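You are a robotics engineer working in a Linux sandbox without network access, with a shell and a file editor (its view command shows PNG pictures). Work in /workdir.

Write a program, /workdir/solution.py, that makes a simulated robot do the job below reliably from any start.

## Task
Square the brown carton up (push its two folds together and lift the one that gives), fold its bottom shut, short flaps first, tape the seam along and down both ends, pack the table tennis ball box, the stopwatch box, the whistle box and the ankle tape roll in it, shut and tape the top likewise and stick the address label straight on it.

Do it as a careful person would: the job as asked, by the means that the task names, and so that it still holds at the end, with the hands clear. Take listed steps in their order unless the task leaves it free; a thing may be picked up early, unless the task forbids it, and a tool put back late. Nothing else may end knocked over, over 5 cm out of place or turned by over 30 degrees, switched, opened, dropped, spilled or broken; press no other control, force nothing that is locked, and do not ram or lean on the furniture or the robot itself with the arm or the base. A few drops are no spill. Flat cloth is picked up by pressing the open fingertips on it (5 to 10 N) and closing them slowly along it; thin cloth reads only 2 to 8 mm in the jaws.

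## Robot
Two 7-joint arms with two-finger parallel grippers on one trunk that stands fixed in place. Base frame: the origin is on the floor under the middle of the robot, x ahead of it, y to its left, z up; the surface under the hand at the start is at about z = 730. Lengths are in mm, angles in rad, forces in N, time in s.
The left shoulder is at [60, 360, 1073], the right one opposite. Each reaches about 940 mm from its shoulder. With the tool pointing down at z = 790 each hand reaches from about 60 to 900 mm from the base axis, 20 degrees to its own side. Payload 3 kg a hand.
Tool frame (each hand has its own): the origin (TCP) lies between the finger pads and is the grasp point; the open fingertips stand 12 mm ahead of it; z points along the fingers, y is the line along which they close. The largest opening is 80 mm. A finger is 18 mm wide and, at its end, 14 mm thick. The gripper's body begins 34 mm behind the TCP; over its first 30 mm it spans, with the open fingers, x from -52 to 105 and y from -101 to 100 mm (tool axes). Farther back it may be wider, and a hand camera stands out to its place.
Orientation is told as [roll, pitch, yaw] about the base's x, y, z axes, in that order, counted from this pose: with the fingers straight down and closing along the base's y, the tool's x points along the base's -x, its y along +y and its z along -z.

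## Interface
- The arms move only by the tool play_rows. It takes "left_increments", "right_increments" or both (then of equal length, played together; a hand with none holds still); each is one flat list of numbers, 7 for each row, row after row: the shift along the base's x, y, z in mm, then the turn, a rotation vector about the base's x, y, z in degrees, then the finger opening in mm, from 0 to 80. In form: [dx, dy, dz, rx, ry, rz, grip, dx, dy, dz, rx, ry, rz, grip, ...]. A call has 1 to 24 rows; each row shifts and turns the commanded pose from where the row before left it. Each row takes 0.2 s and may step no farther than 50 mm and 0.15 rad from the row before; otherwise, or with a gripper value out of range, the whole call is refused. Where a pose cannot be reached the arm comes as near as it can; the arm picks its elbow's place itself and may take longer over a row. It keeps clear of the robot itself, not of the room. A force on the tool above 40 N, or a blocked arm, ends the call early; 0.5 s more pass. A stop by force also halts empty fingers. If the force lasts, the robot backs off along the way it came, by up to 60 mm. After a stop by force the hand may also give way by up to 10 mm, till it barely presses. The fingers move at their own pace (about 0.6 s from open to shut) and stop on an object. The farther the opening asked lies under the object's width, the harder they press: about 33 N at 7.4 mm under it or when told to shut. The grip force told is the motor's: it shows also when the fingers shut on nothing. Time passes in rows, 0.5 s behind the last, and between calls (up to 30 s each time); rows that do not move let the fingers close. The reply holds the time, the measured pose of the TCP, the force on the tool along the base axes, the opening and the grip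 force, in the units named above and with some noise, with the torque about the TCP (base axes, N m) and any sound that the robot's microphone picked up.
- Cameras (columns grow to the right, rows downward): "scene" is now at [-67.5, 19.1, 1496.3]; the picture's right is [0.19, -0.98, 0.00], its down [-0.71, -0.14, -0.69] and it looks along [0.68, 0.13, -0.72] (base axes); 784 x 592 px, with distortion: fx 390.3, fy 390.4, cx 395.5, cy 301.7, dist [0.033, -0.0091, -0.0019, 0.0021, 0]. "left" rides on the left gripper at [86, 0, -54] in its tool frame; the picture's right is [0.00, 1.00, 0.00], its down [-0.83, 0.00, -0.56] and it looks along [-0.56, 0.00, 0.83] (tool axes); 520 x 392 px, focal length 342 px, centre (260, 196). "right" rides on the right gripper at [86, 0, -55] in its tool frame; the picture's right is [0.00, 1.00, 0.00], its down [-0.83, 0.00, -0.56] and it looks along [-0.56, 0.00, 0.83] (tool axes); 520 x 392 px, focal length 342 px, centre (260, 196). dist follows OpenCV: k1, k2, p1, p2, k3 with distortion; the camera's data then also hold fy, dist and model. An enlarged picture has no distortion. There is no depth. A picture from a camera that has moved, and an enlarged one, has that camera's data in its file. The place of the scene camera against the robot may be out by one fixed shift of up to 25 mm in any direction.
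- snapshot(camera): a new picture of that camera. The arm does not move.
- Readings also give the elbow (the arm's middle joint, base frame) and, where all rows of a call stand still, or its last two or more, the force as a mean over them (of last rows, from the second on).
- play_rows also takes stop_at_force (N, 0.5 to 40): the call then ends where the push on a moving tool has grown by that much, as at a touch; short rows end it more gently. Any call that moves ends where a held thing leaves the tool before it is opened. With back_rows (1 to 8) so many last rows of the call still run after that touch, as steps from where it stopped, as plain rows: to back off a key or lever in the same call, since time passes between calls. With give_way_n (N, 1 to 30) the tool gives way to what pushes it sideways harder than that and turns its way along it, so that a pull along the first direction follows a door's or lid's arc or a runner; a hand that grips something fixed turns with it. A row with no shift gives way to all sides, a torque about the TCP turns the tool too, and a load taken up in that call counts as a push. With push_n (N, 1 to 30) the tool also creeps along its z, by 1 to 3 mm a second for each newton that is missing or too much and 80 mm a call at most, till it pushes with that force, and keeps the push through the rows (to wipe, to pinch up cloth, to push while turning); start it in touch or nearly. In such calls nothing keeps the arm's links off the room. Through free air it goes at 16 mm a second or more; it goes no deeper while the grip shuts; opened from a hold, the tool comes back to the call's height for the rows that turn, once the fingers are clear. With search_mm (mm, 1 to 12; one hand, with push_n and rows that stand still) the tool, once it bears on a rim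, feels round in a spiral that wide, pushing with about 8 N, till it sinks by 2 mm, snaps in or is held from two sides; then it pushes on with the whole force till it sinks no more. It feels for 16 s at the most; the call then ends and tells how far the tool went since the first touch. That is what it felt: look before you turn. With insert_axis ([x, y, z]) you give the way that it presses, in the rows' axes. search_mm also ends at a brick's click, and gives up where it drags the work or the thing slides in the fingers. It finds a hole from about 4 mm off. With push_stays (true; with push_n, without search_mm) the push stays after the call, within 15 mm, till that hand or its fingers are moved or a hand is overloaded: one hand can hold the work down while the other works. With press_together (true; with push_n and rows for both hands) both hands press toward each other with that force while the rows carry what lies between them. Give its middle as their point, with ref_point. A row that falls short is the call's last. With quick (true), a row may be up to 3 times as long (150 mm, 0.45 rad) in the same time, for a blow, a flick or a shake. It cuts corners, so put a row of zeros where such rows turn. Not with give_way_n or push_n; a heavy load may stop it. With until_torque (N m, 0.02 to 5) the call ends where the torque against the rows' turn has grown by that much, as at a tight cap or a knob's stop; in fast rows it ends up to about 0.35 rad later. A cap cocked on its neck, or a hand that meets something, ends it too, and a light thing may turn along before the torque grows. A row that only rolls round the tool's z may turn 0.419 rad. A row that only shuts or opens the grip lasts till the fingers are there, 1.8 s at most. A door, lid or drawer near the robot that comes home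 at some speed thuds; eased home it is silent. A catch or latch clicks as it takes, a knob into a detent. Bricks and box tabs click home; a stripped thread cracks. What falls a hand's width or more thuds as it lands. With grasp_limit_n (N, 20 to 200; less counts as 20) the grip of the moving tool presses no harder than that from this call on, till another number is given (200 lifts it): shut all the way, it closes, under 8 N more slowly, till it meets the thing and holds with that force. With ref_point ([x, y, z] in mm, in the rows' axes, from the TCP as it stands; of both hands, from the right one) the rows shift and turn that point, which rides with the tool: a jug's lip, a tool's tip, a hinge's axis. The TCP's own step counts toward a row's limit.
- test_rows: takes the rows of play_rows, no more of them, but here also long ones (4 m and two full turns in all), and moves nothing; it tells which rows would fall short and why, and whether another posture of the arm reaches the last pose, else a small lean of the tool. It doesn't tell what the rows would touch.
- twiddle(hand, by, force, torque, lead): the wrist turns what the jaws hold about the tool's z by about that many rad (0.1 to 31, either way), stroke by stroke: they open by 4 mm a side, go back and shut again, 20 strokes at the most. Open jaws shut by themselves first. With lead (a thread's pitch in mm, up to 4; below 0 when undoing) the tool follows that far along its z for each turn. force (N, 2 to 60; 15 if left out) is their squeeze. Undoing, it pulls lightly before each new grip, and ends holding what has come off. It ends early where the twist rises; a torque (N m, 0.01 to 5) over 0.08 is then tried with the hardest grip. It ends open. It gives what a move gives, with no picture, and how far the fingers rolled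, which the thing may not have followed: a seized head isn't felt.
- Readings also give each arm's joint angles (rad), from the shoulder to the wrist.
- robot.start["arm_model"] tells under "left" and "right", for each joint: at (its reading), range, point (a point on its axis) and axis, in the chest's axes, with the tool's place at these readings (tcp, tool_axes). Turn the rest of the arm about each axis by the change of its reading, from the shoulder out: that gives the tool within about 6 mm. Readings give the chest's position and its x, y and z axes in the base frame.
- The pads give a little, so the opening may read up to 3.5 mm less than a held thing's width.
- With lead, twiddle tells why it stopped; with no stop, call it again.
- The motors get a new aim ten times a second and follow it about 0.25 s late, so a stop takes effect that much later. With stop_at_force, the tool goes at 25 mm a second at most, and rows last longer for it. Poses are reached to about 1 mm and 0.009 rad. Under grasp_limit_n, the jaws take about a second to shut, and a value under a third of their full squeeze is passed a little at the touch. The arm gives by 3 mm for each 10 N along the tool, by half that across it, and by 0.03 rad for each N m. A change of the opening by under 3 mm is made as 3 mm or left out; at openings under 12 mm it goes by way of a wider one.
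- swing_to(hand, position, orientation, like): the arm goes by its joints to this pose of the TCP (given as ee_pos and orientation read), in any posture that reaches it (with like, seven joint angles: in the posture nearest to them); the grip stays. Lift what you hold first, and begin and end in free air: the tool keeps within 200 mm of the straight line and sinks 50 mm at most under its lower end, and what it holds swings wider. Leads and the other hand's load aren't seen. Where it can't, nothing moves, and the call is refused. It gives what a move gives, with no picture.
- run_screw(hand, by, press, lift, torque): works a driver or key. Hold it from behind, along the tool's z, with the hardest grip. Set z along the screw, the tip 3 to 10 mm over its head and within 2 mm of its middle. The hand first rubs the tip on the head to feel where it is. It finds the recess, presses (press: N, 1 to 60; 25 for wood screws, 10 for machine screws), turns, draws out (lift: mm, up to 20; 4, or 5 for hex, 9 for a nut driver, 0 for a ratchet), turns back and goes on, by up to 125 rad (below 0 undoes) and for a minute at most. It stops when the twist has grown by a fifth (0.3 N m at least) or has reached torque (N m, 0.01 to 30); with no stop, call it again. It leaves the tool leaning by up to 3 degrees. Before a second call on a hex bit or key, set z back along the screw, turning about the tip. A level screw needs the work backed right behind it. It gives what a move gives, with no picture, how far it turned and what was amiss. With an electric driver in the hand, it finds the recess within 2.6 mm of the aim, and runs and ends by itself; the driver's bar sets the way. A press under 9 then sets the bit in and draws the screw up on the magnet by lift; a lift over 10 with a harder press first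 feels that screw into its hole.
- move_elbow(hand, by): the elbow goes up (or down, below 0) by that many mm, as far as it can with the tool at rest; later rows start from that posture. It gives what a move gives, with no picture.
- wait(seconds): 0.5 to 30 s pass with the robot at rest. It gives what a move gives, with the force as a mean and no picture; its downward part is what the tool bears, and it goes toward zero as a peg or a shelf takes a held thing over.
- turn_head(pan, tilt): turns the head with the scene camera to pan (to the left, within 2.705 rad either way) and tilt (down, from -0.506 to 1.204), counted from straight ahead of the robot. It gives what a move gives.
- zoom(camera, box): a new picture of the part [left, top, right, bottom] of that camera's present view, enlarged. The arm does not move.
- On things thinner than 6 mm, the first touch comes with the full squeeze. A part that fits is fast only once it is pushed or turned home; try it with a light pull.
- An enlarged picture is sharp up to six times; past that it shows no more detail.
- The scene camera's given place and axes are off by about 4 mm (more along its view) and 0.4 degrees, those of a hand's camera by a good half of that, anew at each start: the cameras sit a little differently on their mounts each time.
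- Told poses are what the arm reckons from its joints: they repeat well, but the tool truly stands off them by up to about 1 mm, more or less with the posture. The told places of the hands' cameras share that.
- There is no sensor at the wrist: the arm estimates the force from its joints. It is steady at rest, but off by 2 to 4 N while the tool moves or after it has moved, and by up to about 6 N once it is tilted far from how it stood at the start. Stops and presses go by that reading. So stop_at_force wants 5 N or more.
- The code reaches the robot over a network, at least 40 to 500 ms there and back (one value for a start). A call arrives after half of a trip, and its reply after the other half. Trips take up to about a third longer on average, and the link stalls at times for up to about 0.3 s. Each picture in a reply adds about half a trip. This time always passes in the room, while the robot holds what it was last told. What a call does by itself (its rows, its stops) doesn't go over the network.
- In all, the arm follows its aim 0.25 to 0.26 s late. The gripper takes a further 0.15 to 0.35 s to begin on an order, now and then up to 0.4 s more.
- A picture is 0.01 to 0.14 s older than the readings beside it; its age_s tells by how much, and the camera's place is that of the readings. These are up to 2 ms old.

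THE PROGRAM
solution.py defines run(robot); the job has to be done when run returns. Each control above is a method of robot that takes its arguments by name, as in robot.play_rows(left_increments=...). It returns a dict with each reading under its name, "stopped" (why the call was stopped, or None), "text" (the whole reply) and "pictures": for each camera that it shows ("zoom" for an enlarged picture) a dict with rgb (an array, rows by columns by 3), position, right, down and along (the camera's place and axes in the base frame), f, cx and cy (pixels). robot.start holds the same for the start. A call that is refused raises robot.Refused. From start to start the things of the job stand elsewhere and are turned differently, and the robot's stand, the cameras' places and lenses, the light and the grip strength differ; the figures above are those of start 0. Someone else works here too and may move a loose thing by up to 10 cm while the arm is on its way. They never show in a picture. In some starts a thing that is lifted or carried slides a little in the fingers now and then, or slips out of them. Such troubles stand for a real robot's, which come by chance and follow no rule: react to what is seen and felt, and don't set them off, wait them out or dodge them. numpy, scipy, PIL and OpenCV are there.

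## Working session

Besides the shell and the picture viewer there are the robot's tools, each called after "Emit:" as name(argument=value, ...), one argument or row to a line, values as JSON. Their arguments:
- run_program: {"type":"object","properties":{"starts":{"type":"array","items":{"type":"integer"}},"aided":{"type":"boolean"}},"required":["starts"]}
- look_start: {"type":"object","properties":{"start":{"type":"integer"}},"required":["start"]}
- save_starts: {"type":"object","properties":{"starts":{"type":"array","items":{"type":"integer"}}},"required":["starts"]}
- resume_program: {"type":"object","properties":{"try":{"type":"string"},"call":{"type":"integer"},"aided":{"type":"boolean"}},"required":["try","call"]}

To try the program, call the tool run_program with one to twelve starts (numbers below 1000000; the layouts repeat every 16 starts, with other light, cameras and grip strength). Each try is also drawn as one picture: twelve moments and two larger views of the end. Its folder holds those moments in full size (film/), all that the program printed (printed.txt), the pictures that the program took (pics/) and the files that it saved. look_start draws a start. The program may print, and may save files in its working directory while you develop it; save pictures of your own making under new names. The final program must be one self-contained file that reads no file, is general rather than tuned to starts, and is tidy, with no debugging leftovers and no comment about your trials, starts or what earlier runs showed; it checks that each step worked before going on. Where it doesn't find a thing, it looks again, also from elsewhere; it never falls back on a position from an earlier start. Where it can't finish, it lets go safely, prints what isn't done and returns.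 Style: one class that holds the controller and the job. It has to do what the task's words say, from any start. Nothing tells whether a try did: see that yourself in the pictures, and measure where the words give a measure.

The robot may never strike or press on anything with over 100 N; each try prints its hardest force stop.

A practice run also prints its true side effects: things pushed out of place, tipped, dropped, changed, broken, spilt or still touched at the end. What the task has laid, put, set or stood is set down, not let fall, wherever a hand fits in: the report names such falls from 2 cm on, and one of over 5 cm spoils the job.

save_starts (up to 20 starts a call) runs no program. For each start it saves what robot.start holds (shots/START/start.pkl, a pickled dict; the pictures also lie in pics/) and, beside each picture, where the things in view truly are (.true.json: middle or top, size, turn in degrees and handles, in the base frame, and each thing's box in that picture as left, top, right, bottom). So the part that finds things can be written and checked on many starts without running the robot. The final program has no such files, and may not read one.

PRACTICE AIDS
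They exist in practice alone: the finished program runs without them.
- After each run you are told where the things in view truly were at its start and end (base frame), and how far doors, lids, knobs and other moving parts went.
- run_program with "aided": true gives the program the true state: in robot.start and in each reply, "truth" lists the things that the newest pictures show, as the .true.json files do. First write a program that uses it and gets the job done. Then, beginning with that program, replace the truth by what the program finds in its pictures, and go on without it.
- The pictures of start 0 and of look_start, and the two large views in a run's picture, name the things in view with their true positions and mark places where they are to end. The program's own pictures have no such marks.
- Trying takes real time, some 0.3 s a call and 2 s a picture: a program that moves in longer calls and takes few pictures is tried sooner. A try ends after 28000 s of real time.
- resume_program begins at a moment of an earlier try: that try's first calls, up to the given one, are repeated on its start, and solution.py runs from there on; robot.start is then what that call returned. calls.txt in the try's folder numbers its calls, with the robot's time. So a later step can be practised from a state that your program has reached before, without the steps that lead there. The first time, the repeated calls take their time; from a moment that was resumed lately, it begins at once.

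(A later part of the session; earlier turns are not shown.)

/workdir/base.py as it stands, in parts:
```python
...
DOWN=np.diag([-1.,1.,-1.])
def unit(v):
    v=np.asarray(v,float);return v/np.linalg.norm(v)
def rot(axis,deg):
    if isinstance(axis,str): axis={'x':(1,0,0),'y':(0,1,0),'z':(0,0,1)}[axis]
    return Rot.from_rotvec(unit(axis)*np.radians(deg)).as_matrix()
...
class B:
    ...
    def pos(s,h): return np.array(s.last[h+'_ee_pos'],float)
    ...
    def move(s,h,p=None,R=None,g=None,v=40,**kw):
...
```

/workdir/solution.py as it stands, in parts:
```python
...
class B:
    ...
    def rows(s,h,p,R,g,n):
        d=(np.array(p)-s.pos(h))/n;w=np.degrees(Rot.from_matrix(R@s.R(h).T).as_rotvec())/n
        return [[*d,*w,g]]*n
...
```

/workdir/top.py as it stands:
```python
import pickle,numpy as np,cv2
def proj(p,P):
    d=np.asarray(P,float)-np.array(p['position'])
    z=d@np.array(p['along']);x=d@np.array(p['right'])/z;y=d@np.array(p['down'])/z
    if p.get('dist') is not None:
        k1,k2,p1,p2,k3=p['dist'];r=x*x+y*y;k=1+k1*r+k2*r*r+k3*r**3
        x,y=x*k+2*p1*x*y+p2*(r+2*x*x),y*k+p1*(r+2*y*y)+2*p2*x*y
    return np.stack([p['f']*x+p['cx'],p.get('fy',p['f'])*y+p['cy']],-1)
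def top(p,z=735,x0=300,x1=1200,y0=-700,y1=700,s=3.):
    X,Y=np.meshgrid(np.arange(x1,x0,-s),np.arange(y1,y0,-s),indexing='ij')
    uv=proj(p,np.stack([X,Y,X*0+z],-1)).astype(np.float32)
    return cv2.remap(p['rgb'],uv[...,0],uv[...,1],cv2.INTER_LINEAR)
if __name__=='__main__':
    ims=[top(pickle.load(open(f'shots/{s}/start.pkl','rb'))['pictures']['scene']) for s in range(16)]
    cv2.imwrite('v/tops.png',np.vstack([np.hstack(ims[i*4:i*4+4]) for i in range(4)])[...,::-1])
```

Emit:
run_program(
  starts=[0],
  aided=true,
)

```text
start 0: the program ran to its end; ended at 41 s after 27 calls; force stops 0; side effects: none; picture: runs/002_start0/film.png
truly, at the start (base frame, mm): brown carton middle [569.0, 22.0, 732.0], turned -92.0 degrees; table tennis ball box middle [531.0, 422.0, 761.0], turned 3.0 degrees; brown carton inside top [525.0, 24.0, 813.0], turned -92.0 degrees; stopwatch box middle [580.0, 344.0, 755.0], turned 3.0 degrees; whistle box middle [470.0, 344.0, 754.0], turned 3.0 degrees; ankle tape roll middle [504.0, 271.0, 759.0], turned 3.0 degrees; address label middle [732.0, 255.0, 805.0], turned -88.0 degrees; gear board middle [535.0, 347.0, 735.0], turned 3.0 degrees; brown carton back top flap middle [655.0, -140.0, 741.0], turned to 0.0 degrees (shut 90.0, open 0.0); brown carton back wall middle [564.0, -137.0, 741.0], turned to 178.0 degrees (shut 90.0, open 0.0); brown carton front top flap middle [661.0, 19.0, 732.0], turned to 0.0 degrees (shut 90.0, open 0.0); brown carton left top flap middle [658.0, 50.0, 738.0], turned to 0.0 degrees (shut 90.0, open 0.0); brown carton back bottom flap middle [473.0, -134.0, 741.0], turned to 0.0 degrees (shut 90.0, open 0.0); brown carton left wall middle [570.0, 53.0, 738.0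], turned to 2.0 degrees (shut 90.0, open 0.0); brown carton right bottom flap middle [476.0, -165.0, 735.0], turned to -0.0 degrees (shut 90.0, open 0.0); red tape gun middle [607.0, -352.0, 769.0], turned 3.0 degrees
truly, at the end (base frame, mm): ankle tape roll middle [504.0, 271.0, 759.0], turned 3.0 degrees; address label middle [732.0, 255.0, 805.0], turned -88.0 degrees; brown carton left bottom flap middle [483.0, 55.0, 738.0], turned to 0.0 degrees (shut 90.0, open 0.0); brown carton front bottom flap middle [478.0, 25.0, 732.0], turned to 0.0 degrees (shut 90.0, open 0.0); red tape gun middle [607.0, -352.0, 769.0], turned 3.0 degrees; tape gun board middle [614.0, -357.0, 735.0], turned -87.0 degrees; brown carton left wall middle [570.0, 53.0, 738.0], turned to 2.0 degrees (shut 90.0, open 0.0); brown carton back bottom flap middle [473.0, -134.0, 741.0], turned to 0.0 degrees (shut 90.0, open 0.0); brown carton right bottom flap middle [476.0, -165.0, 735.0], turned to -0.0 degrees (shut 90.0, open 0.0); brown carton left top flap middle [658.0, 50.0, 738.0], turned to 0.0 degrees (shut 90.0, open 0.0); brown carton front top flap middle [661.0, 19.0, 732.0], turned to 0.0 degrees (shut 90.0, open 0.0); brown carton back wall middle [564.0, -137.0, 741.0], turned to 178.0 degrees (shut 90.0, open 0.0); gear board middle [535.0, 347.0, 735.0], turned 3.0 degrees; brown carton back top flap middle [655.0, -140.0, 741.0], turned to 0.0 degrees (shut 90.0, open 0.0); label feeder middle [758.0, 256.0, 767.0], turned -88.0 degrees
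truly, parts that move: brown carton back top flap turns from 90 (shut) to 0 (open) degrees: 0 at the start, 0 to 0 on the way, 0 at the end; brown carton back wall turns from 90 (shut) to 0 (open) degrees: 178 at the start, 178 to 178 on the way, 178 at the end; brown carton front top flap turns from 90 (shut) to 0 (open) degrees: 0 at the start, 0 to 0 on the way, 0 at the end; brown carton left top flap turns from 90 (shut) to 0 (open) degrees: 0 at the start, 0 to 0 on the way, 0 at the end; brown carton back bottom flap turns from 90 (shut) to 0 (open) degrees: 0 at the start, 0 to 0 on the way, 0 at the end; brown carton left wall turns from 90 (shut) to 0 (open) degrees: 2 at the start, 2 to 2 on the way, 2 at the end; brown carton right bottom flap turns from 90 (shut) to 0 (open) degrees: -0 at the start, -0 to -0 on the way, -0 at the end; brown carton left bottom flap turns from 90 (shut) to 0 (open) degrees: 0 at the start, 0 to 0 on the way, 0 at the end
: 3.0, "tilt": 0, "foot_top_z": [740.0, 782.0]}, {"name"
right -> [ 450. -450. 1100.] err [1.  0.6 0.1] 0.0 F [0.7, -1.0, 1.9] w 80.0
t: 3.4
left_ee_pos: [434.5, 415.9, 1012.4]
left_orientation: [0.0, 0.0, 0.0]
left_force: [-1.1, 0.8, 0.4]
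left_torque: [-0.09, -0.1, -0.11]
left_gripper_width: 80.0
left_finger_force: 0.1
left_joint angles: [-0.19, -0.445, 0.044, 2.688, 0.023, 0.899, -0.166]
left_elbow: [-0.1, 345.2, 1393.9]
right_ee_pos: [451.0, -449.4, 1100.1]
right_orientation: [0.0, 0.0, 0.0]
right_force: [0.7, -1.0, 1.9]
right_torque: [0.13, 0.05, 0.08]
right_gripper_width: 80.0
right_finger_force: 0.1
right_joint angles: [0.026, -0.485, -0.227, 2.471, -0.115, 1.148, -0.127]
right_elbow: [-16.0, -381.0, 1390.1]
right joints allow a turn about the tool's z of: [3.316, -4.363]
chest position: [-0.0, -0.2, 1073.0]
chest axes: [[1.0, 0.0, 0.0], [0.0, 1.0, 0.0], [0.0, 0.0, 1.0]]
head pan, tilt: [0.195, 0.808]
['stopped', 'text', 't', 'left_ee_pos', 'left_orientation', 'left_force', 'left_torque', 'left_gripper_width', 'left_finger_force', 'left_joint angles', 'left_elbow', 'right_ee_pos', 'right_orientation', 'right_force', 'right_torque', 'right_gripper_width', 'right_finger_force', 'right_joint angles', 'right_elbow', "right joints allow a turn about the tool's z of", 'chest position', 'chest axes', 'head pan, tilt', 'truth', 'pictures'] []
taken
3.95 times; it has an f, cx and cy of its own {'position': array([ -67.5,   19.1, 1496.3]), 'right': array([ 0.194, -0.981,  0.   ]), 'down': array([-0.7087, -0.1402, -0.6915]), 'along': array([ 0.6783,  0.1342, -0.7224]), 'f': 1541.1, 'cx': 140.0, 'cy': 712.6, 'age_s': 0.138}
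right -> [ 700.  -30. 1000.] err [ 0.2  0.6 -0.2] 0.3 F [-0.5, 0.7, 1.1] w 80.0
right -> [ 600. -350.  900.] err [ 0.8 -0.3 -0.2] 0.4 F [-0.5, 1.6, 1.3] w 80.0
right -> [ 720. -370.  850.] err [0.3 0.3 0.6] 0.4 F [-1.1, -1.0, 0.7] w 80.0
right -> [ 690. -290.  830.] err [-2.  -1.5 -0.7] 0.4 F [-1.9, 0.4, 0.1] w 80.0
right -> [ 690. -430.  900.] err [0.4 0.9 0. ] 0.3 F [0.0, 1.6, 0.9] w 80.0
right -> [ 690. -450.  830.] err [ 0.6  0.1 -0.5] 0.2 F [-1.2, 1.3, 1.5] w 80.0
left -> [700. 255. 900.] err [-0.3 -0.3  0.5] 0.3 F [-1.2, 0.6, 2.1] w 80.0
left -> [730. 170. 850.] err [-0.2  0.   0.2] 0.3 F [-0.5, 0.8, 0.8] w 80.0
left -> [570. 170. 800.] err [-0.6 -0.1  0.1] 0.5 F [0.6, 0.7, -0.2] w 80.0
left -> [380.  60. 800.] err [ 0.6 -0.1  0.8] 0.6 F [0.1, 0.5, 2.0] w 80.0
left -> [380.  90. 770.] err [ 0.1  0.6 -1.2] 0.2 F [-1.7, 0.3, 1.9] w 80.0
```

```bash
cd /workdir; ls -R runs | head -70; head -3 runs/002_start0/printed.txt | cut -c1-200; head -5 runs/002_start0/calls.txt | cut -c1-200; cat > mont.py <<'E'
import sys,cv2,numpy as np
# usage: mont.py out cols scale files...
out,cols,sc=sys.argv[1],int(sys.argv[2]),float(sys.argv[3]);fs=sys.argv[4:]
ims=[cv2.imread(f) for f in fs]
ims=[cv2.resize(i,None,fx=sc if sc<10 else sc/i.shape[1],fy=sc if sc<10 else sc/i.shape[1],interpolation=cv2.INTER_AREA) for i in ims]
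h=max(i.shape[0] for i in ims);w=max(i.shape[1] for i in ims)
M=np.zeros((h*((len(ims)+cols-1)//cols),w*min(cols,len(ims)),3),np.uint8)
for k,(i,f) in enumerate(zip(ims,fs)):
    cv2.putText(i,f.split('/')[-1][:-4],(3,13),0,.45,(0,255,255),1)
    M[k//cols*h:k//cols*h+i.shape[0],k%cols*w:k%cols*w+i.shape[1]]=i
cv2.imwrite(out,M)
E
python3 mont.py v/m.png 2 1 runs/002_start0/pics/*zoom*.png; python3 -c "import mujoco;print(mujoco.__version__)"
```

```text
runs:
002_start0

runs/002_start0:
calls.txt
film
film.png
pics
printed.txt
solution.py

runs/002_start0/film:
00_0s.png
01_4s.png
02_4s.png
03_9s.png
04_17s.png
05_23s.png
06_23s.png
07_29s.png
08_34s.png
09_40s.png
10_40s.png
11_41s.png

runs/002_start0/pics:
000_left.json
000_left.png
000_right.json
000_right.png
000_scene.json
000_scene.png
002_scene.json
002_scene.png
003_zoom.json
003_zoom.png
004_zoom.json
004_zoom.png
005_zoom.json
005_zoom.png
007_right.json
007_right.png
008_zoom.json
008_zoom.png
011_right.json
011_right.png
013_right.json
013_right.png
016_right.json
016_right.png
020_right.json
020_right.png
022_left.json
022_left.png
025_left.json
025_left.png
028_left.json
028_left.png
030_left.json
030_left.png
033_left.json
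033_left.png
/workdir/runs/002_start0
[{"name": "brown carton", "centre": [569.0, 22.0, 732.0], "size": [220.0, 101.0, 4.0], "yaw": -92.0, "tilt": 0, "foot_top_z": [730.0, 733.0]}, {"name": "table tennis ball box", "centre": [531.0, 422.0
right -> [ 450. -450. 1100.] err [1.  0.6 0.1] 0.0 F [0.7, -1.0, 1.9] w 80.0
1 3.4 s play_rows
2 3.6 s snapshot
3 4.0 s zoom
4 4.3 s zoom
5 4.7 s zoom
3.10.0
```

View /workdir/v/m.png

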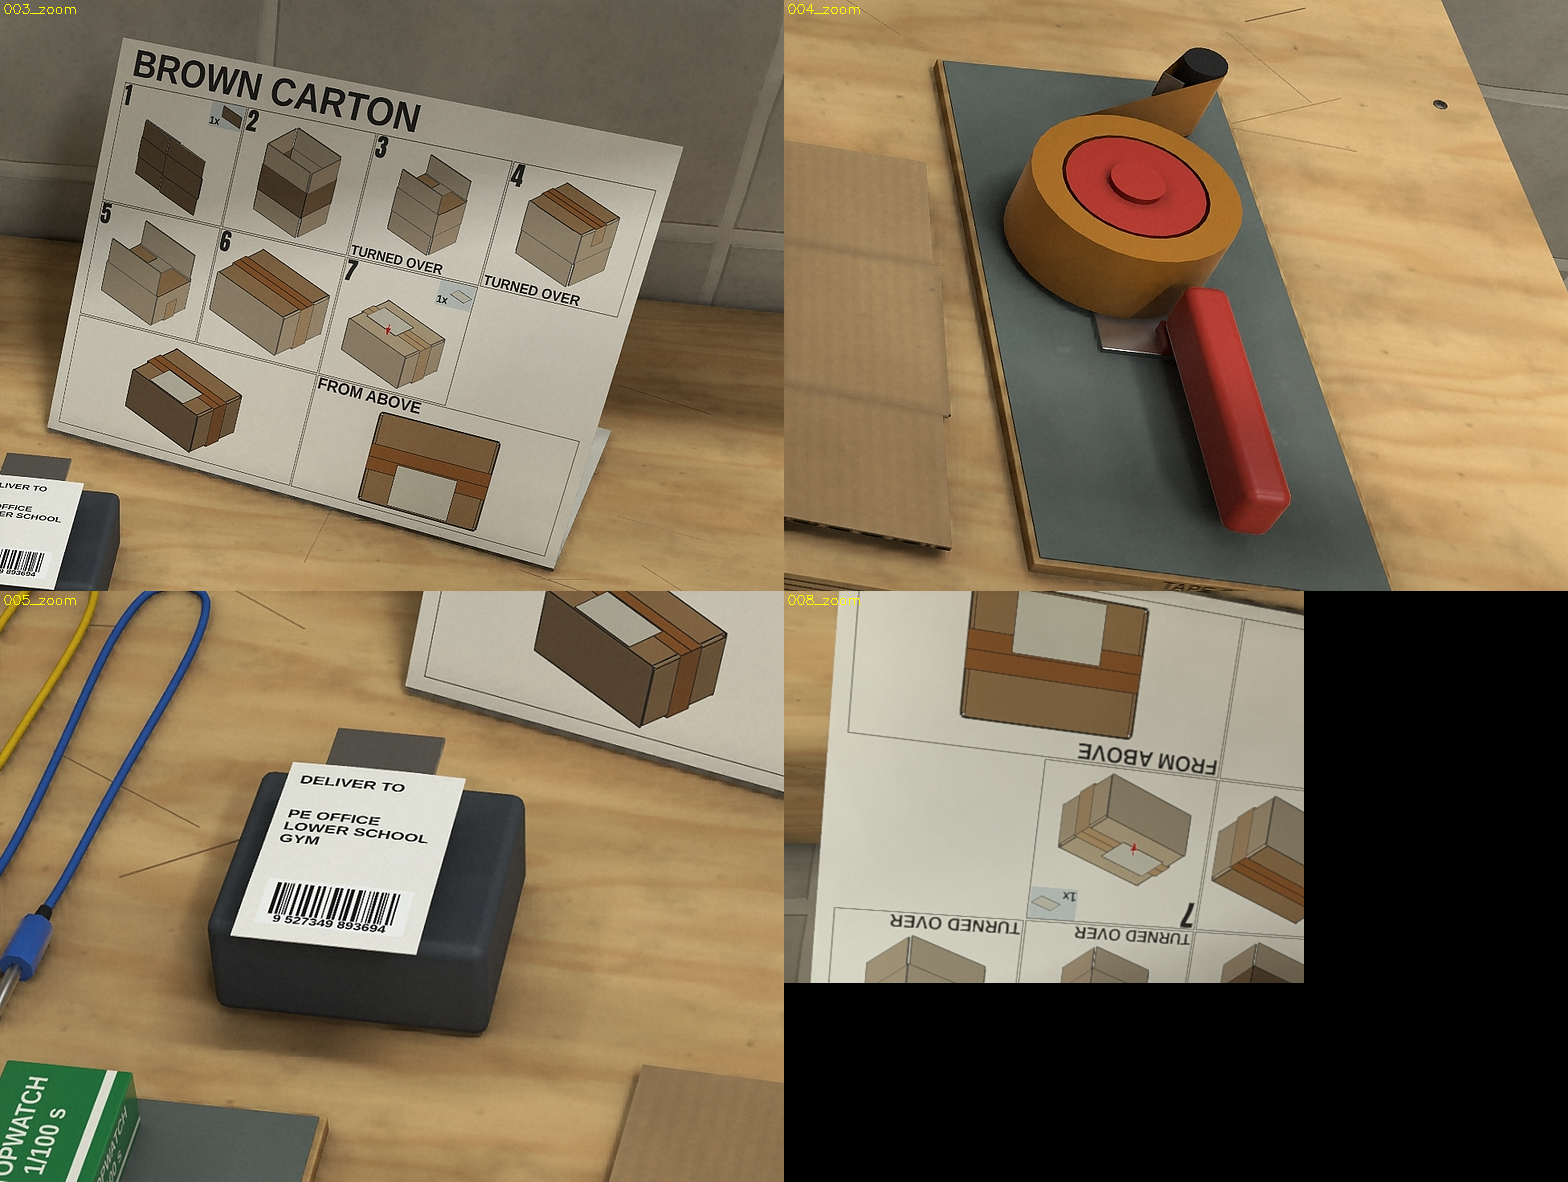

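```bash
cd /workdir; python3 mont.py v/m.png 3 1 runs/002_start0/pics/0{11,13,16,20}_right.png runs/002_start0/pics/0{22,25,28,30,33}_left.png
```

```text
(no output)
```

View /workdir/v/m.png

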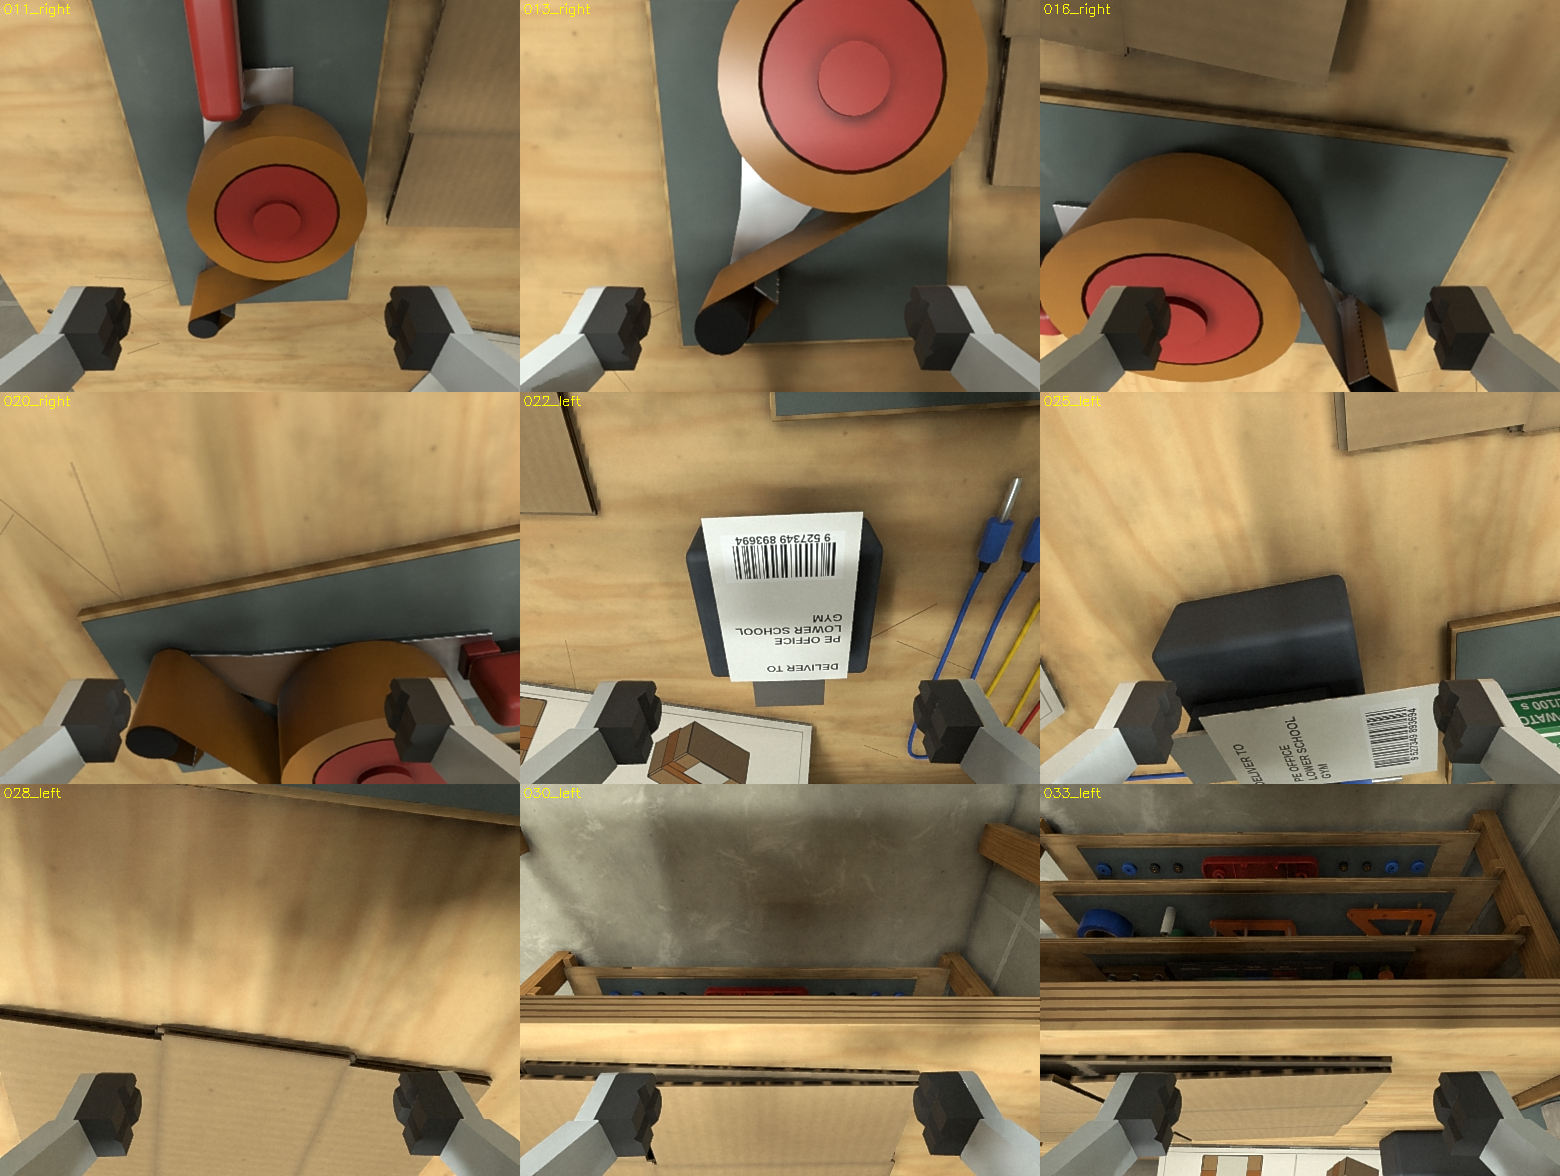

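```bash
cd /workdir; cat >> base.py <<'E'
CAMP=np.array([86,0,-54.5]);CAMA=unit([-.562,0,.827])
def campose(target,along,right,dist):
    along=unit(along);right=unit(np.array(right)-along*(along@np.array(right,float)))
    Rc=np.column_stack([right,np.cross(along,right),along])
    Rt=np.column_stack([[0,1,0],np.cross(CAMA,[0,1,0]),CAMA])
    R=Rc@Rt.T
    return np.array(target)-along*dist-R@CAMP,R
def tr(res,keys=('carton',)):
    o=[]
    for t in res.get('truth',[]):
        if any(k in t['name'] for k in keys):
            n=t['name'].replace('brown carton','C')
            o.append(f"{n}={t['now']}" if 'now' in t else f"{n}@{t.get('centre',t.get('top'))} y{t.get('yaw')} t{t.get('tilt')}")
    print('   T',res['t'],'; '.join(sorted(o)))
E
cat base.py > solution.py; cat >> solution.py <<'E'
def run(robot):
    b=B(robot)
    t0=time.time()
    b.move('right',*campose([660,-365,798],[0,0,-1],[0,1,0],380));robot.snapshot(camera='right')
    robot.zoom(camera='right',box=[80,10,440,280])
    b.move('right',*campose([740,-385,798],[0,0,-1],[0,1,0],150));robot.zoom(camera='right',box=[160,121,360,271])
    b.move('right',*campose([740,-385,780],[0,-.5,-1],[-1,0,0],170));robot.zoom(camera='right',box=[160,121,360,271])
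    b.move('right',*campose([740,-385,780],[-.35,-.2,-1],[-1,1,0],170));robot.zoom(camera='right',box=[160,121,360,271])
    b.move('right',*campose([530,-372,780],[0,0,-1],[0,1,0],200));robot.snapshot(camera='right')
    b.move('right',[550,-150,1050],DOWN)
    b.move('left',*campose([550,-150,1100],[0,-1,0],[-1,0,0],400));robot.snapshot(camera='left');robot.zoom(camera='left',box=[130,98,390,294])
    b.move('right',[550,-150,1050],rot('z',90)@DOWN);robot.zoom(camera='left',box=[130,98,390,294])
    b.move('right',g=0);robot.zoom(camera='left',box=[130,98,390,294])
    b.move('right',[780,-150,770],DOWN)
    b.move('right',[780,-150,735],DOWN,v=3,stop_at_force=6)
    for i in range(2): b.move('right')
    b.move('right',b.pos('right')-[0,0,3])
    for i in range(2): b.move('right')
    b.move('right',b.pos('right')-[0,0,1])
    b.move('right',b.pos('right')+[0,0,1])
    b.move('right',b.pos('right')+[0,0,30])
    print(time.time()-t0)
E
```

```text
(no output)
```

Emit:
run_program(
  starts=[0],
  aided=true,
)

```text
start 0: the program ran to its end; ended at 42 s after 29 calls; force stops 0; side effects: none; picture: runs/003_start0/film.png
truly, at the start (base frame, mm): brown carton middle [569.0, 22.0, 732.0], turned -92.0 degrees; table tennis ball box middle [531.0, 422.0, 761.0], turned 3.0 degrees; brown carton inside top [525.0, 24.0, 813.0], turned -92.0 degrees; stopwatch box middle [580.0, 344.0, 755.0], turned 3.0 degrees; whistle box middle [470.0, 344.0, 754.0], turned 3.0 degrees; ankle tape roll middle [504.0, 271.0, 759.0], turned 3.0 degrees; address label middle [732.0, 255.0, 805.0], turned -88.0 degrees; gear board middle [535.0, 347.0, 735.0], turned 3.0 degrees; brown carton back top flap middle [655.0, -140.0, 741.0], turned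 to 0.0 degrees (shut 90.0, open 0.0); brown carton back wall middle [564.0, -137.0, 741.0], turned to 178.0 degrees (shut 90.0, open 0.0); brown carton front top flap middle [661.0, 19.0, 732.0], turned to 0.0 degrees (shut 90.0, open 0.0); brown carton left top flap middle [658.0, 50.0, 738.0], turned to 0.0 degrees (shut 90.0, open 0.0); brown carton back bottom flap middle [473.0, -134.0, 741.0], turned to 0.0 degrees (shut 90.0, open 0.0); brown carton left wall middle [570.0, 53.0, 738.0], turned to 2.0 degrees (shut 90.0, open 0.0); brown carton right bottom flap middle [476.0, -165.0, 735.0], turned to -0.0 degrees (shut 90.0, open 0.0); red tape gun middle [607.0, -352.0, 769.0], turned 3.0 degrees
truly, at the end (base frame, mm): table tennis ball box middle [531.0, 422.0, 761.0], turned 3.0 degrees; brown carton inside top [525.0, 24.0, 813.0], turned -92.0 degrees; stopwatch box middle [580.0, 344.0, 755.0], turned 3.0 degrees; whistle box middle [470.0, 344.0, 754.0], turned 3.0 degrees; ankle tape roll middle [504.0, 271.0, 759.0], turned 3.0 degrees; address label middle [732.0, 255.0, 805.0], turned -88.0 degrees; brown carton back top flap middle [655.0, -140.0, 741.0], turned to 0.0 degrees (shut 90.0, open 0.0); brown carton front top flap middle [661.0, 19.0, 732.0], turned to 0.0 degrees (shut 90.0, open 0.0); brown carton back wall middle [564.0, -137.0, 741.0], turned to 178.0 degrees (shut 90.0, open 0.0); brown carton left top flap middle [658.0, 50.0, 738.0], turned to 0.0 degrees (shut 90.0, open 0.0); red tape gun middle [607.0, -352.0, 769.0], turned 3.0 degrees; tape gun board middle [614.0, -357.0, 735.0], turned -87.0 degrees; carton leaflet middle [988.0, 58.0, 863.0], turned -104.0 degrees; brown carton left wall middle [570.0, 53.0,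 738.0], turned to 2.0 degrees (shut 90.0, open 0.0); brown carton right bottom flap middle [476.0, -165.0, 735.0], turned to -0.0 degrees (shut 90.0, open 0.0); brown carton back bottom flap middle [473.0, -134.0, 741.0], turned to 0.0 degrees (shut 90.0, open 0.0)
truly, parts that move: brown carton back top flap turns from 90 (shut) to 0 (open) degrees: 0 at the start, 0 to 0 on the way, 0 at the end; brown carton back wall turns from 90 (shut) to 0 (open) degrees: 178 at the start, 178 to 178 on the way, 178 at the end; brown carton front top flap turns from 90 (shut) to 0 (open) degrees: 0 at the start, 0 to 0 on the way, 0 at the end; brown carton left top flap turns from 90 (shut) to 0 (open) degrees: 0 at the start, 0 to 0 on the way, 0 at the end; brown carton back bottom flap turns from 90 (shut) to 0 (open) degrees: 0 at the start, 0 to 0 on the way, 0 at the end; brown carton left wall turns from 90 (shut) to 0 (open) degrees: 2 at the start, 2 to 2 on the way, 2 at the end; brown carton right bottom flap turns from 90 (shut) to 0 (open) degrees: -0 at the start, -0 to -0 on the way, -0 at the end; brown carton right top flap turns from 90 (shut) to 0 (open) degrees: -0 at the start, -0 to -0 on the way, -0 at the end
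right -> [ 700.5 -365.  1084.6] err [-2.4  1.1 -0.3] 0.3 F [0.8, 1.1, 0.5] w 80.0
right -> [ 780.5 -385.   854.6] err [-82.4  21.  229.7] 0.3 F [1.2, 1.3, 0.2] w 80.0
right -> [ 740.  -314.5  830.4] err [ 0.1 -0.3 -0.4] 0.4 F [-0.1, 1.4, -2.3] w 80.0
right -> [ 791.5 -344.1  836.4] err [-30.5  17.   -4.1] 27.9 F [-0.1, 2.0, -0.2] w 80.0
right -> [ 570.5 -372.   886.6] err [-0.7  1.1 -0.3] 0.3 F [0.2, 0.3, 0.8] w 80.0
right -> [ 550. -150. 1050.] err [ 0.9 -0.6  1.1] 0.4 F [-1.5, -0.8, 0.8] w 80.0
left -> [ 550.   156.6 1059.5] err [-0.3  0.  -0.2] 0.1 F [1.5, -3.2, 2.1] w 80.0
right -> [ 550. -150. 1050.] err [-0.2  0.1 -0.9] 0.1 F [-0.7, 1.3, 1.6] w 80.0
right -> [ 549.8 -149.9 1049.1] err [0.1 0.  0. ] 0.3 F [-0.5, 1.2, 1.8] w 0.0
right -> [ 780. -150.  770.] err [-0.4  0.6 -0.9] 0.2 F [-0.5, -0.6, 2.7] w 0.0
STOP stopped in row 12 (right hand): the force on the tool changed by as much as was asked; the commanded pose now lies on the row's line, as far along as the tool got
right -> [ 780. -150.  735.] err [-0.3  0.2  7.1] 0.0 F [0.2, -0.2, 2.1] w 0.0
right -> [ 779.7 -149.8  742.1] err [ 0.   0.1 -0.1] 0.0 F [0.3, -0.2, 2.1] w 0.0
right -> [ 779.7 -149.7  742. ] err [0. 0. 0.] 0.0 F [0.2, -0.2, 1.9] w 0.0
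right -> [ 779.7 -149.7  739. ] err [0. 0. 3.] 0.0 F [-2.9, -1.0, 7.5] w 0.0
right -> [ 779.7 -149.7  742. ] err [0. 0. 0.] 0.0 F [-2.6, -1.1, 7.6] w 0.0
right -> [ 779.7 -149.7  742. ] err [0. 0. 0.] 0.0 F [-2.6, -0.9, 7.4] w 0.0
right -> [ 779.7 -149.7  741. ] err [0. 0. 1.] 0.0 F [-3.8, -1.3, 9.3] w 0.0
right -> [ 779.7 -149.7  743. ] err [ 0.1  0.  -1. ] 0.0 F [-2.6, -1.1, 7.5] w 0.0
right -> [ 779.8 -149.7  772. ] err [ 0.1  0.4 -3.4] 0.0 F [-0.6, 0.0, 0.2] w 0.0
36.04279947280884
```

```bash
cd /workdir; ls runs/003_start0/pics/*.png; python3 mont.py v/m.png 3 1 $(ls runs/003_start0/pics/*.png | tail -n +5)
```

```text
runs/003_start0/pics/000_left.png
runs/003_start0/pics/000_right.png
runs/003_start0/pics/000_scene.png
runs/003_start0/pics/002_right.png
runs/003_start0/pics/003_zoom.png
runs/003_start0/pics/006_zoom.png
runs/003_start0/pics/008_zoom.png
runs/003_start0/pics/011_zoom.png
runs/003_start0/pics/013_right.png
runs/003_start0/pics/017_left.png
runs/003_start0/pics/018_zoom.png
runs/003_start0/pics/021_zoom.png
runs/003_start0/pics/023_zoom.png
```

View /workdir/v/m.png

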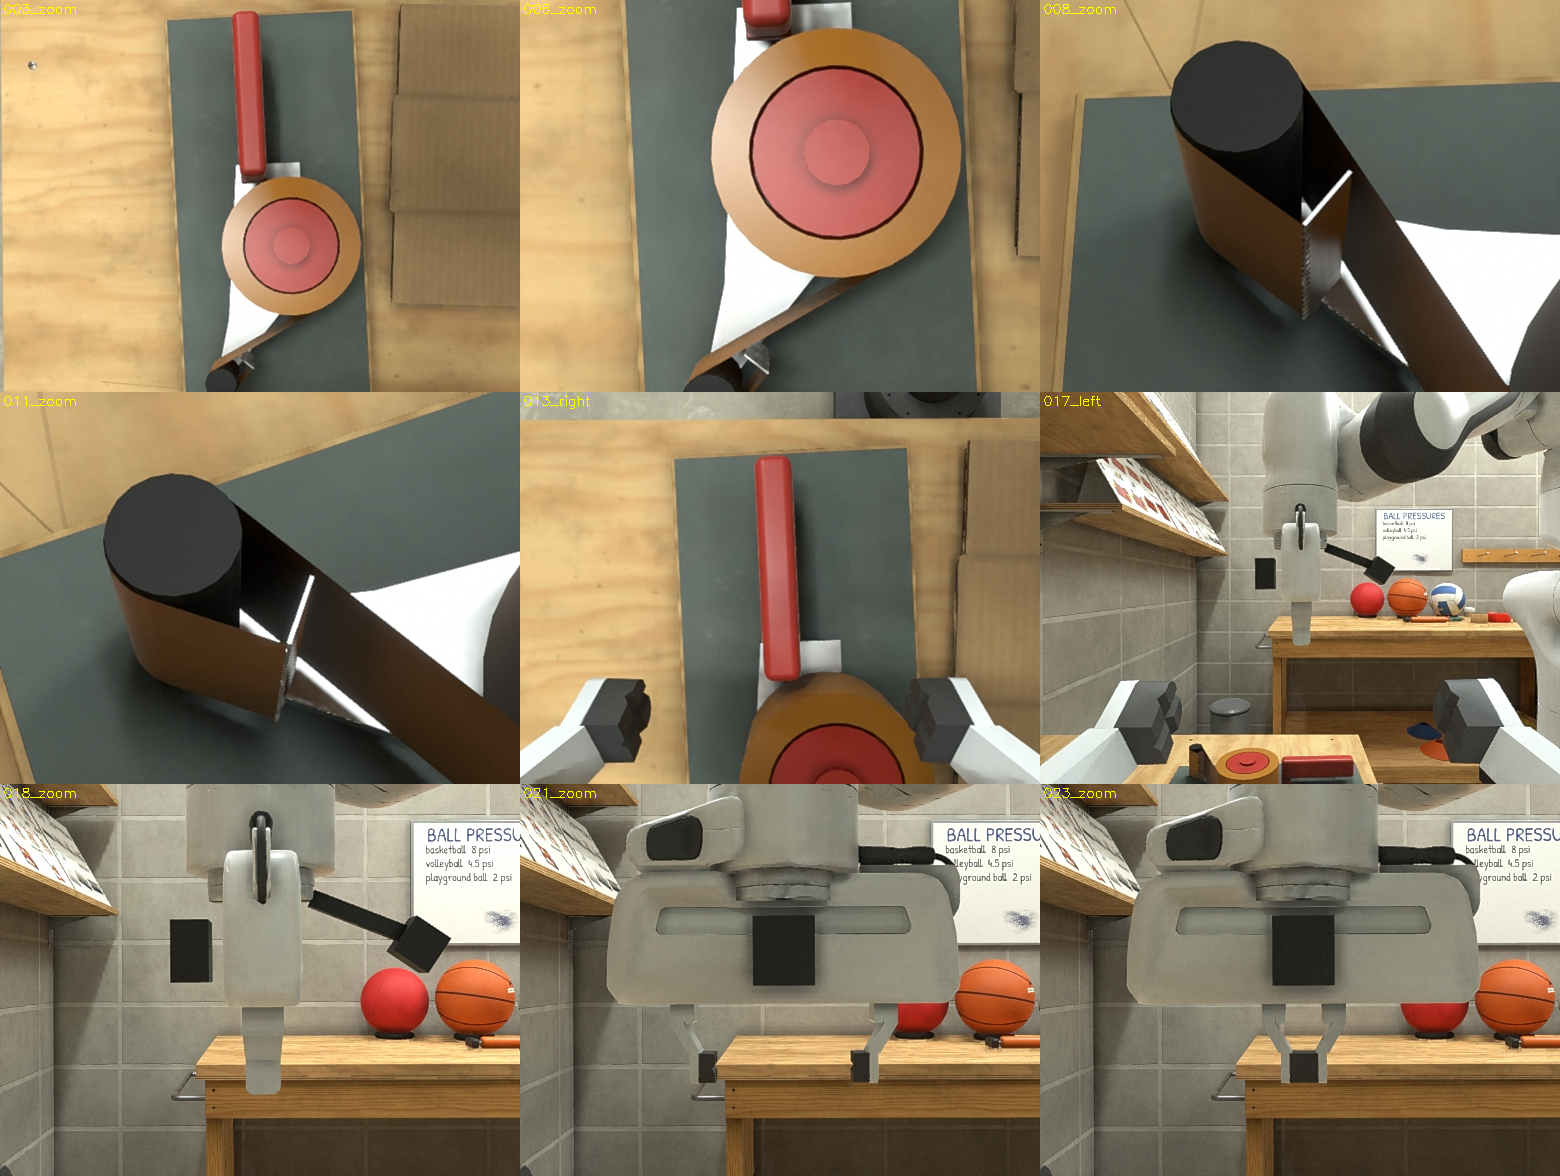

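```bash
cd /workdir; cat > geo.py <<'E'
import json,numpy as np
def cam(f): return json.load(open(f))
def ray(p,uv):
    d=np.array(p['along'])+np.array(p['right'])*(uv[0]-p['cx'])/p['f']+np.array(p['down'])*(uv[1]-p['cy'])/p['f']
    return np.array(p['position']),d/np.linalg.norm(d)
def onz(p,uv,z):
    o,d=ray(p,uv);return o+d*(z-o[2])/d[2]
def tri(*a):
    A=0;b=0
    for p,uv in a:
        o,d=ray(p,uv);M=np.eye(3)-np.outer(d,d);A=A+M;b=b+M@o
    return np.linalg.solve(A,b)
E
python3 -c "
from geo import *
D='runs/003_start0/pics/'
c3,c6,c8,c11,c13=[cam(D+n+'.json') for n in ['003_zoom','006_zoom','008_zoom','011_zoom','013_right']]
a=np.radians(3)
def G(P):
    d=P-[515,-373,769];return np.round([d[0]*np.cos(a)+d[1]*np.sin(a),-d[0]*np.sin(a)+d[1]*np.cos(a),d[2]],1)
print('roller',G(tri((c3,(222,383)),(c8,(197,96)),(c11,(173,143)))))
print('blade tip',G(tri((c3,(254,368)),(c6,(248,374)),(c8,(265,225)),(c11,(288,250)))))
print('blade root',G(tri((c6,(225,356)),(c8,(310,172)),(c11,(312,184)))))
print('roller r',G(onz(c8,(131,96),795)),G(onz(c8,(263,96),795)))
print('roll',G(tri((c3,(291,245)),(c13,(317,399)))),[G(onz(c6,u,793)) for u in [(316,152),(191,152),(441,152),(316,28),(316,277),(231,152)]])
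print('handle',G(tri((c3,(244,12)),(c13,(253,64)))),G(tri((c3,(254,178)),(c13,(262,288)))),[G(onz(c13,u,785)) for u in [(235,75),(271,73),(245,280),(280,278),(253,64),(262,288)]])
print('plate',[G(onz(c3,u,742)) for u in [(236,166),(300,163),(224,356),(232,295),(279,315)]])
print('board',[G(onz(c3,u,740)) for u in [(167,20),(353,11),(184,390)]])
"

```

```text
roller [232.7 -33.9  28.7]
blade tip [221.8  -8.8  27. ]
blade root [214.  -18.7  27.3]
roller r [246.  -36.9  26. ] [222.1 -35.8  26. ]
roll [127.   26.5  24.5] [array([127.2,  26.5,  24. ]), array([124.3, -27.3,  24. ]), array([130.1,  80.3,  24. ]), array([73.8, 29.4, 24. ]), array([181.1,  23.6,  24. ]), array([125.2, -10.1,  24. ])]
handle [-60.6   0.2  13.5] [70.3 -0.   6.1] [array([-53.9,  -9.8,  16. ]), array([-54. ,  10.6,  16. ]), array([62.6, -9.9, 16. ]), array([62.4, 10. , 16. ]), array([-59.7,   0.7,  16. ]), array([67.6, -0.5, 16. ])]
plate [array([ 52.9, -14.9, -27. ]), array([ 53.4,  41.4, -27. ]), array([219.3, -34.5, -27. ]), array([166. , -24.5, -27. ]), array([185.8,  15.8, -27. ])]
board [array([-79.3, -68.7, -29. ]), array([-78.1,  95.4, -29. ]), array([247.8, -71.7, -29. ])]
```

```bash
cd /workdir
cat > base.py <<'E'
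import json, pickle, time
import numpy as np, cv2
from scipy.spatial.transform import Rotation as Rot
DOWN=np.diag([-1.,1.,-1.])
HANDS=('left','right')
def V(*a): return np.array(a,float)
def unit(v):
    v=np.asarray(v,float);return v/np.linalg.norm(v)
def rot(axis,deg):
    if isinstance(axis,str): axis={'x':(1,0,0),'y':(0,1,0),'z':(0,0,1)}[axis]
    return Rot.from_rotvec(unit(axis)*np.radians(deg)).as_matrix()
def sin(d): return np.sin(np.radians(d))
def cos(d): return np.cos(np.radians(d))
def frame(z,x):
    z=unit(z);x=np.asarray(x,float);x=unit(x-z*(x@z));return np.column_stack([x,np.cross(z,x),z])
def at(point,R,local): return np.array(point,float)-R@np.array(local,float),R
CAMP=np.array([86,0,-54.5]);CAMA=unit([-.562,0,.827])
def campose(target,along,right,dist):
    along=unit(along);right=unit(np.array(right)-along*(along@np.array(right,float)))
    Rc=np.column_stack([right,np.cross(along,right),along])
    Rt=np.column_stack([[0,1,0],np.cross(CAMA,[0,1,0]),CAMA])
    R=Rc@Rt.T
    return np.array(target)-along*dist-R@CAMP,R
def proj(p,P):
    d=np.asarray(P,float)-np.array(p['position'])
    z=d@np.array(p['along']);x=d@np.array(p['right'])/z;y=d@np.array(p['down'])/z
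    return np.stack([p['f']*x+p['cx'],p['f']*y+p['cy']],-1)
SH={'brown carton ':'','brown carton':'C',' bottom flap':'B',' top flap':'T',' wall':'W','front':'f','back':'b','left':'l','right':'r'}
class B:
    def __init__(s,robot):
        s.r=robot;s.last=robot.start;s.T={};s.cmd={};s.t0=time.time();s.scene=None
        s.g={h:(0. if robot.start[h+'_finger_force']>8 else float(np.clip(robot.start[h+'_gripper_width'],0,80))) for h in HANDS}
        for h in HANDS:s.sync(h)
        s.took(robot.start)
    def took(s,r):
        for t in r.get('truth') or []: s.T[t['name']]=t
        if 'left_ee_pos' in r: s.last=r
        s.res=r;return r
    def pos(s,h): return np.array(s.last[h+'_ee_pos'],float)
    def R(s,h): return Rot.from_euler('xyz',s.last[h+'_orientation']).as_matrix()@DOWN
    def F(s,h): return np.array(s.last[h+'_force'],float)
    def sync(s,h): s.cmd[h]=(s.pos(h),s.R(h))
    def go(s,left=None,right=None,v=40,w=8,hold=0,quiet=False,**kw):
        paths={h:(p if isinstance(p,list) else [p]) for h,p in (('left',left),('right',right)) if p is not None}
        N=max(len(p) for p in paths.values());rows={h:[] for h in paths}
        for k in range(N):
            seg={}
            for h,p in paths.items():
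                q=p[min(k,len(p)-1)];p0,R0=s.cmd[h]
                p1=p0 if q[0] is None else np.array(q[0],float);R1=R0 if len(q)<2 or q[1] is None else q[1]
                if len(q)>2:s.g[h]=float(q[2])
                seg[h]=(p1-p0,np.degrees(Rot.from_matrix(R1@R0.T).as_rotvec()));s.cmd[h]=(p1,R1)
            n=int(max(1,*[np.ceil(max(np.linalg.norm(d)/v,np.linalg.norm(o)/w)-1e-6) for d,o in seg.values()]))
            for h,(d,o) in seg.items(): rows[h]+=[[*(d/n),*(o/n),s.g[h]]]*n
        for h in rows: rows[h]+=[[0]*6+[s.g[h]]]*hold
        n=len(next(iter(rows.values())));want=dict(s.cmd)
        for i in range(0,n,24):
            s.took(s.r.play_rows(**{h+'_increments':[float(x) for r in rows[h][i:i+24] for x in r] for h in rows},**kw))
            extra=[l for l in s.last['text'].split('\n') if not l.startswith(('t:','left_','right_','chest','head','left joints','right joints','truth'))]
            if extra: print('   !',' | '.join(extra)[:300])
            if s.last['stopped']:
                for h in rows:s.sync(h)
                break
        for h in rows:
            p,R=want[h];e=s.pos(h)-p;a=np.degrees(Rot.from_matrix(R@s.R(h).T).magnitude())
            if not quiet or np.linalg.norm(e)>4 or a>2: print(h[0].upper(),p.round(0),'e',e.round(1),round(a,1),'F',s.last[h+'_force'],'w',s.last[h+'_gripper_width'])
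        return not s.last['stopped']
    def tr(s,keys=('brown carton',)):
        o=[]
        for t in s.res.get('truth') or []:
            if any(k in t['name'] for k in keys) and 'inside' not in t['name']:
                n=t['name']
                for a,b in SH.items(): n=n.replace(a,b)
                o.append(f"{n}={t['now']:.0f}" if 'now' in t else f"{n}@{[int(x) for x in t.get('centre',t.get('top'))]}y{t.get('yaw')}t{t.get('tilt')}")
        print('   T',s.last['t'],' '.join(sorted(o)))
    def see(s,P=(600,0,800),half=260,keys=('brown carton',)):
        if s.scene is None: s.scene=s.r.start['pictures'].get('scene') or s.r.snapshot(camera='scene')['pictures']['scene']
        c=proj(s.scene,P);k=half*s.scene['f']/np.linalg.norm(np.array(P)-s.scene['position'])
        s.took(s.r.zoom(camera='scene',box=[int(c[0]-k),int(c[1]-k*.755),int(c[0]+k),int(c[1]+k*.755)]));s.tr(keys)
    def snap(s,h): s.took(s.r.snapshot(camera=h));return s.res['pictures'][h]
E
cat base.py > solution.py; cat >> solution.py <<'E'
def run(robot):
    b=B(robot)
    X=658
    def L(t,y,z=731.5): # camera outward
        R=frame([0,-sin(t),-cos(t)],[0,1,0]);p=at([X,y,z],R,[-9,0,12])[0];p[2]=at([X,y,z],R,[9,0,12])[0][2];return p,R,60
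    def Rr(t,y,z):
        R=frame([0,sin(t),-cos(t)],[0,-1,0]);return (*at([X,y,z],R,[-9,0,6]),60)
    b.go(left=[L(0,175,900),L(0,175)],right=[Rr(0,-225,900),Rr(0,-225,737.5)])
    b.see()
    for y in (-218,-216,-214,-212,-210):
        b.go(left=L(0,166),right=Rr(0,y,737.5),v=3);b.tr()
    for th in (5,10,20,30,40,50,60,70,80):
        b.go(left=L(max(0,th-50),166),right=Rr(min(th/2,20),-55-158*cos(th)+2,734+158*sin(th)),v=6);b.tr()
        if th in (20,50,80): b.see()
    b.go(right=(b.cmd['right'][0]+[0,-40,40],),v=10);b.see()
    robot.wait(seconds=10);b.see()
E
```

```text
(no output)
```

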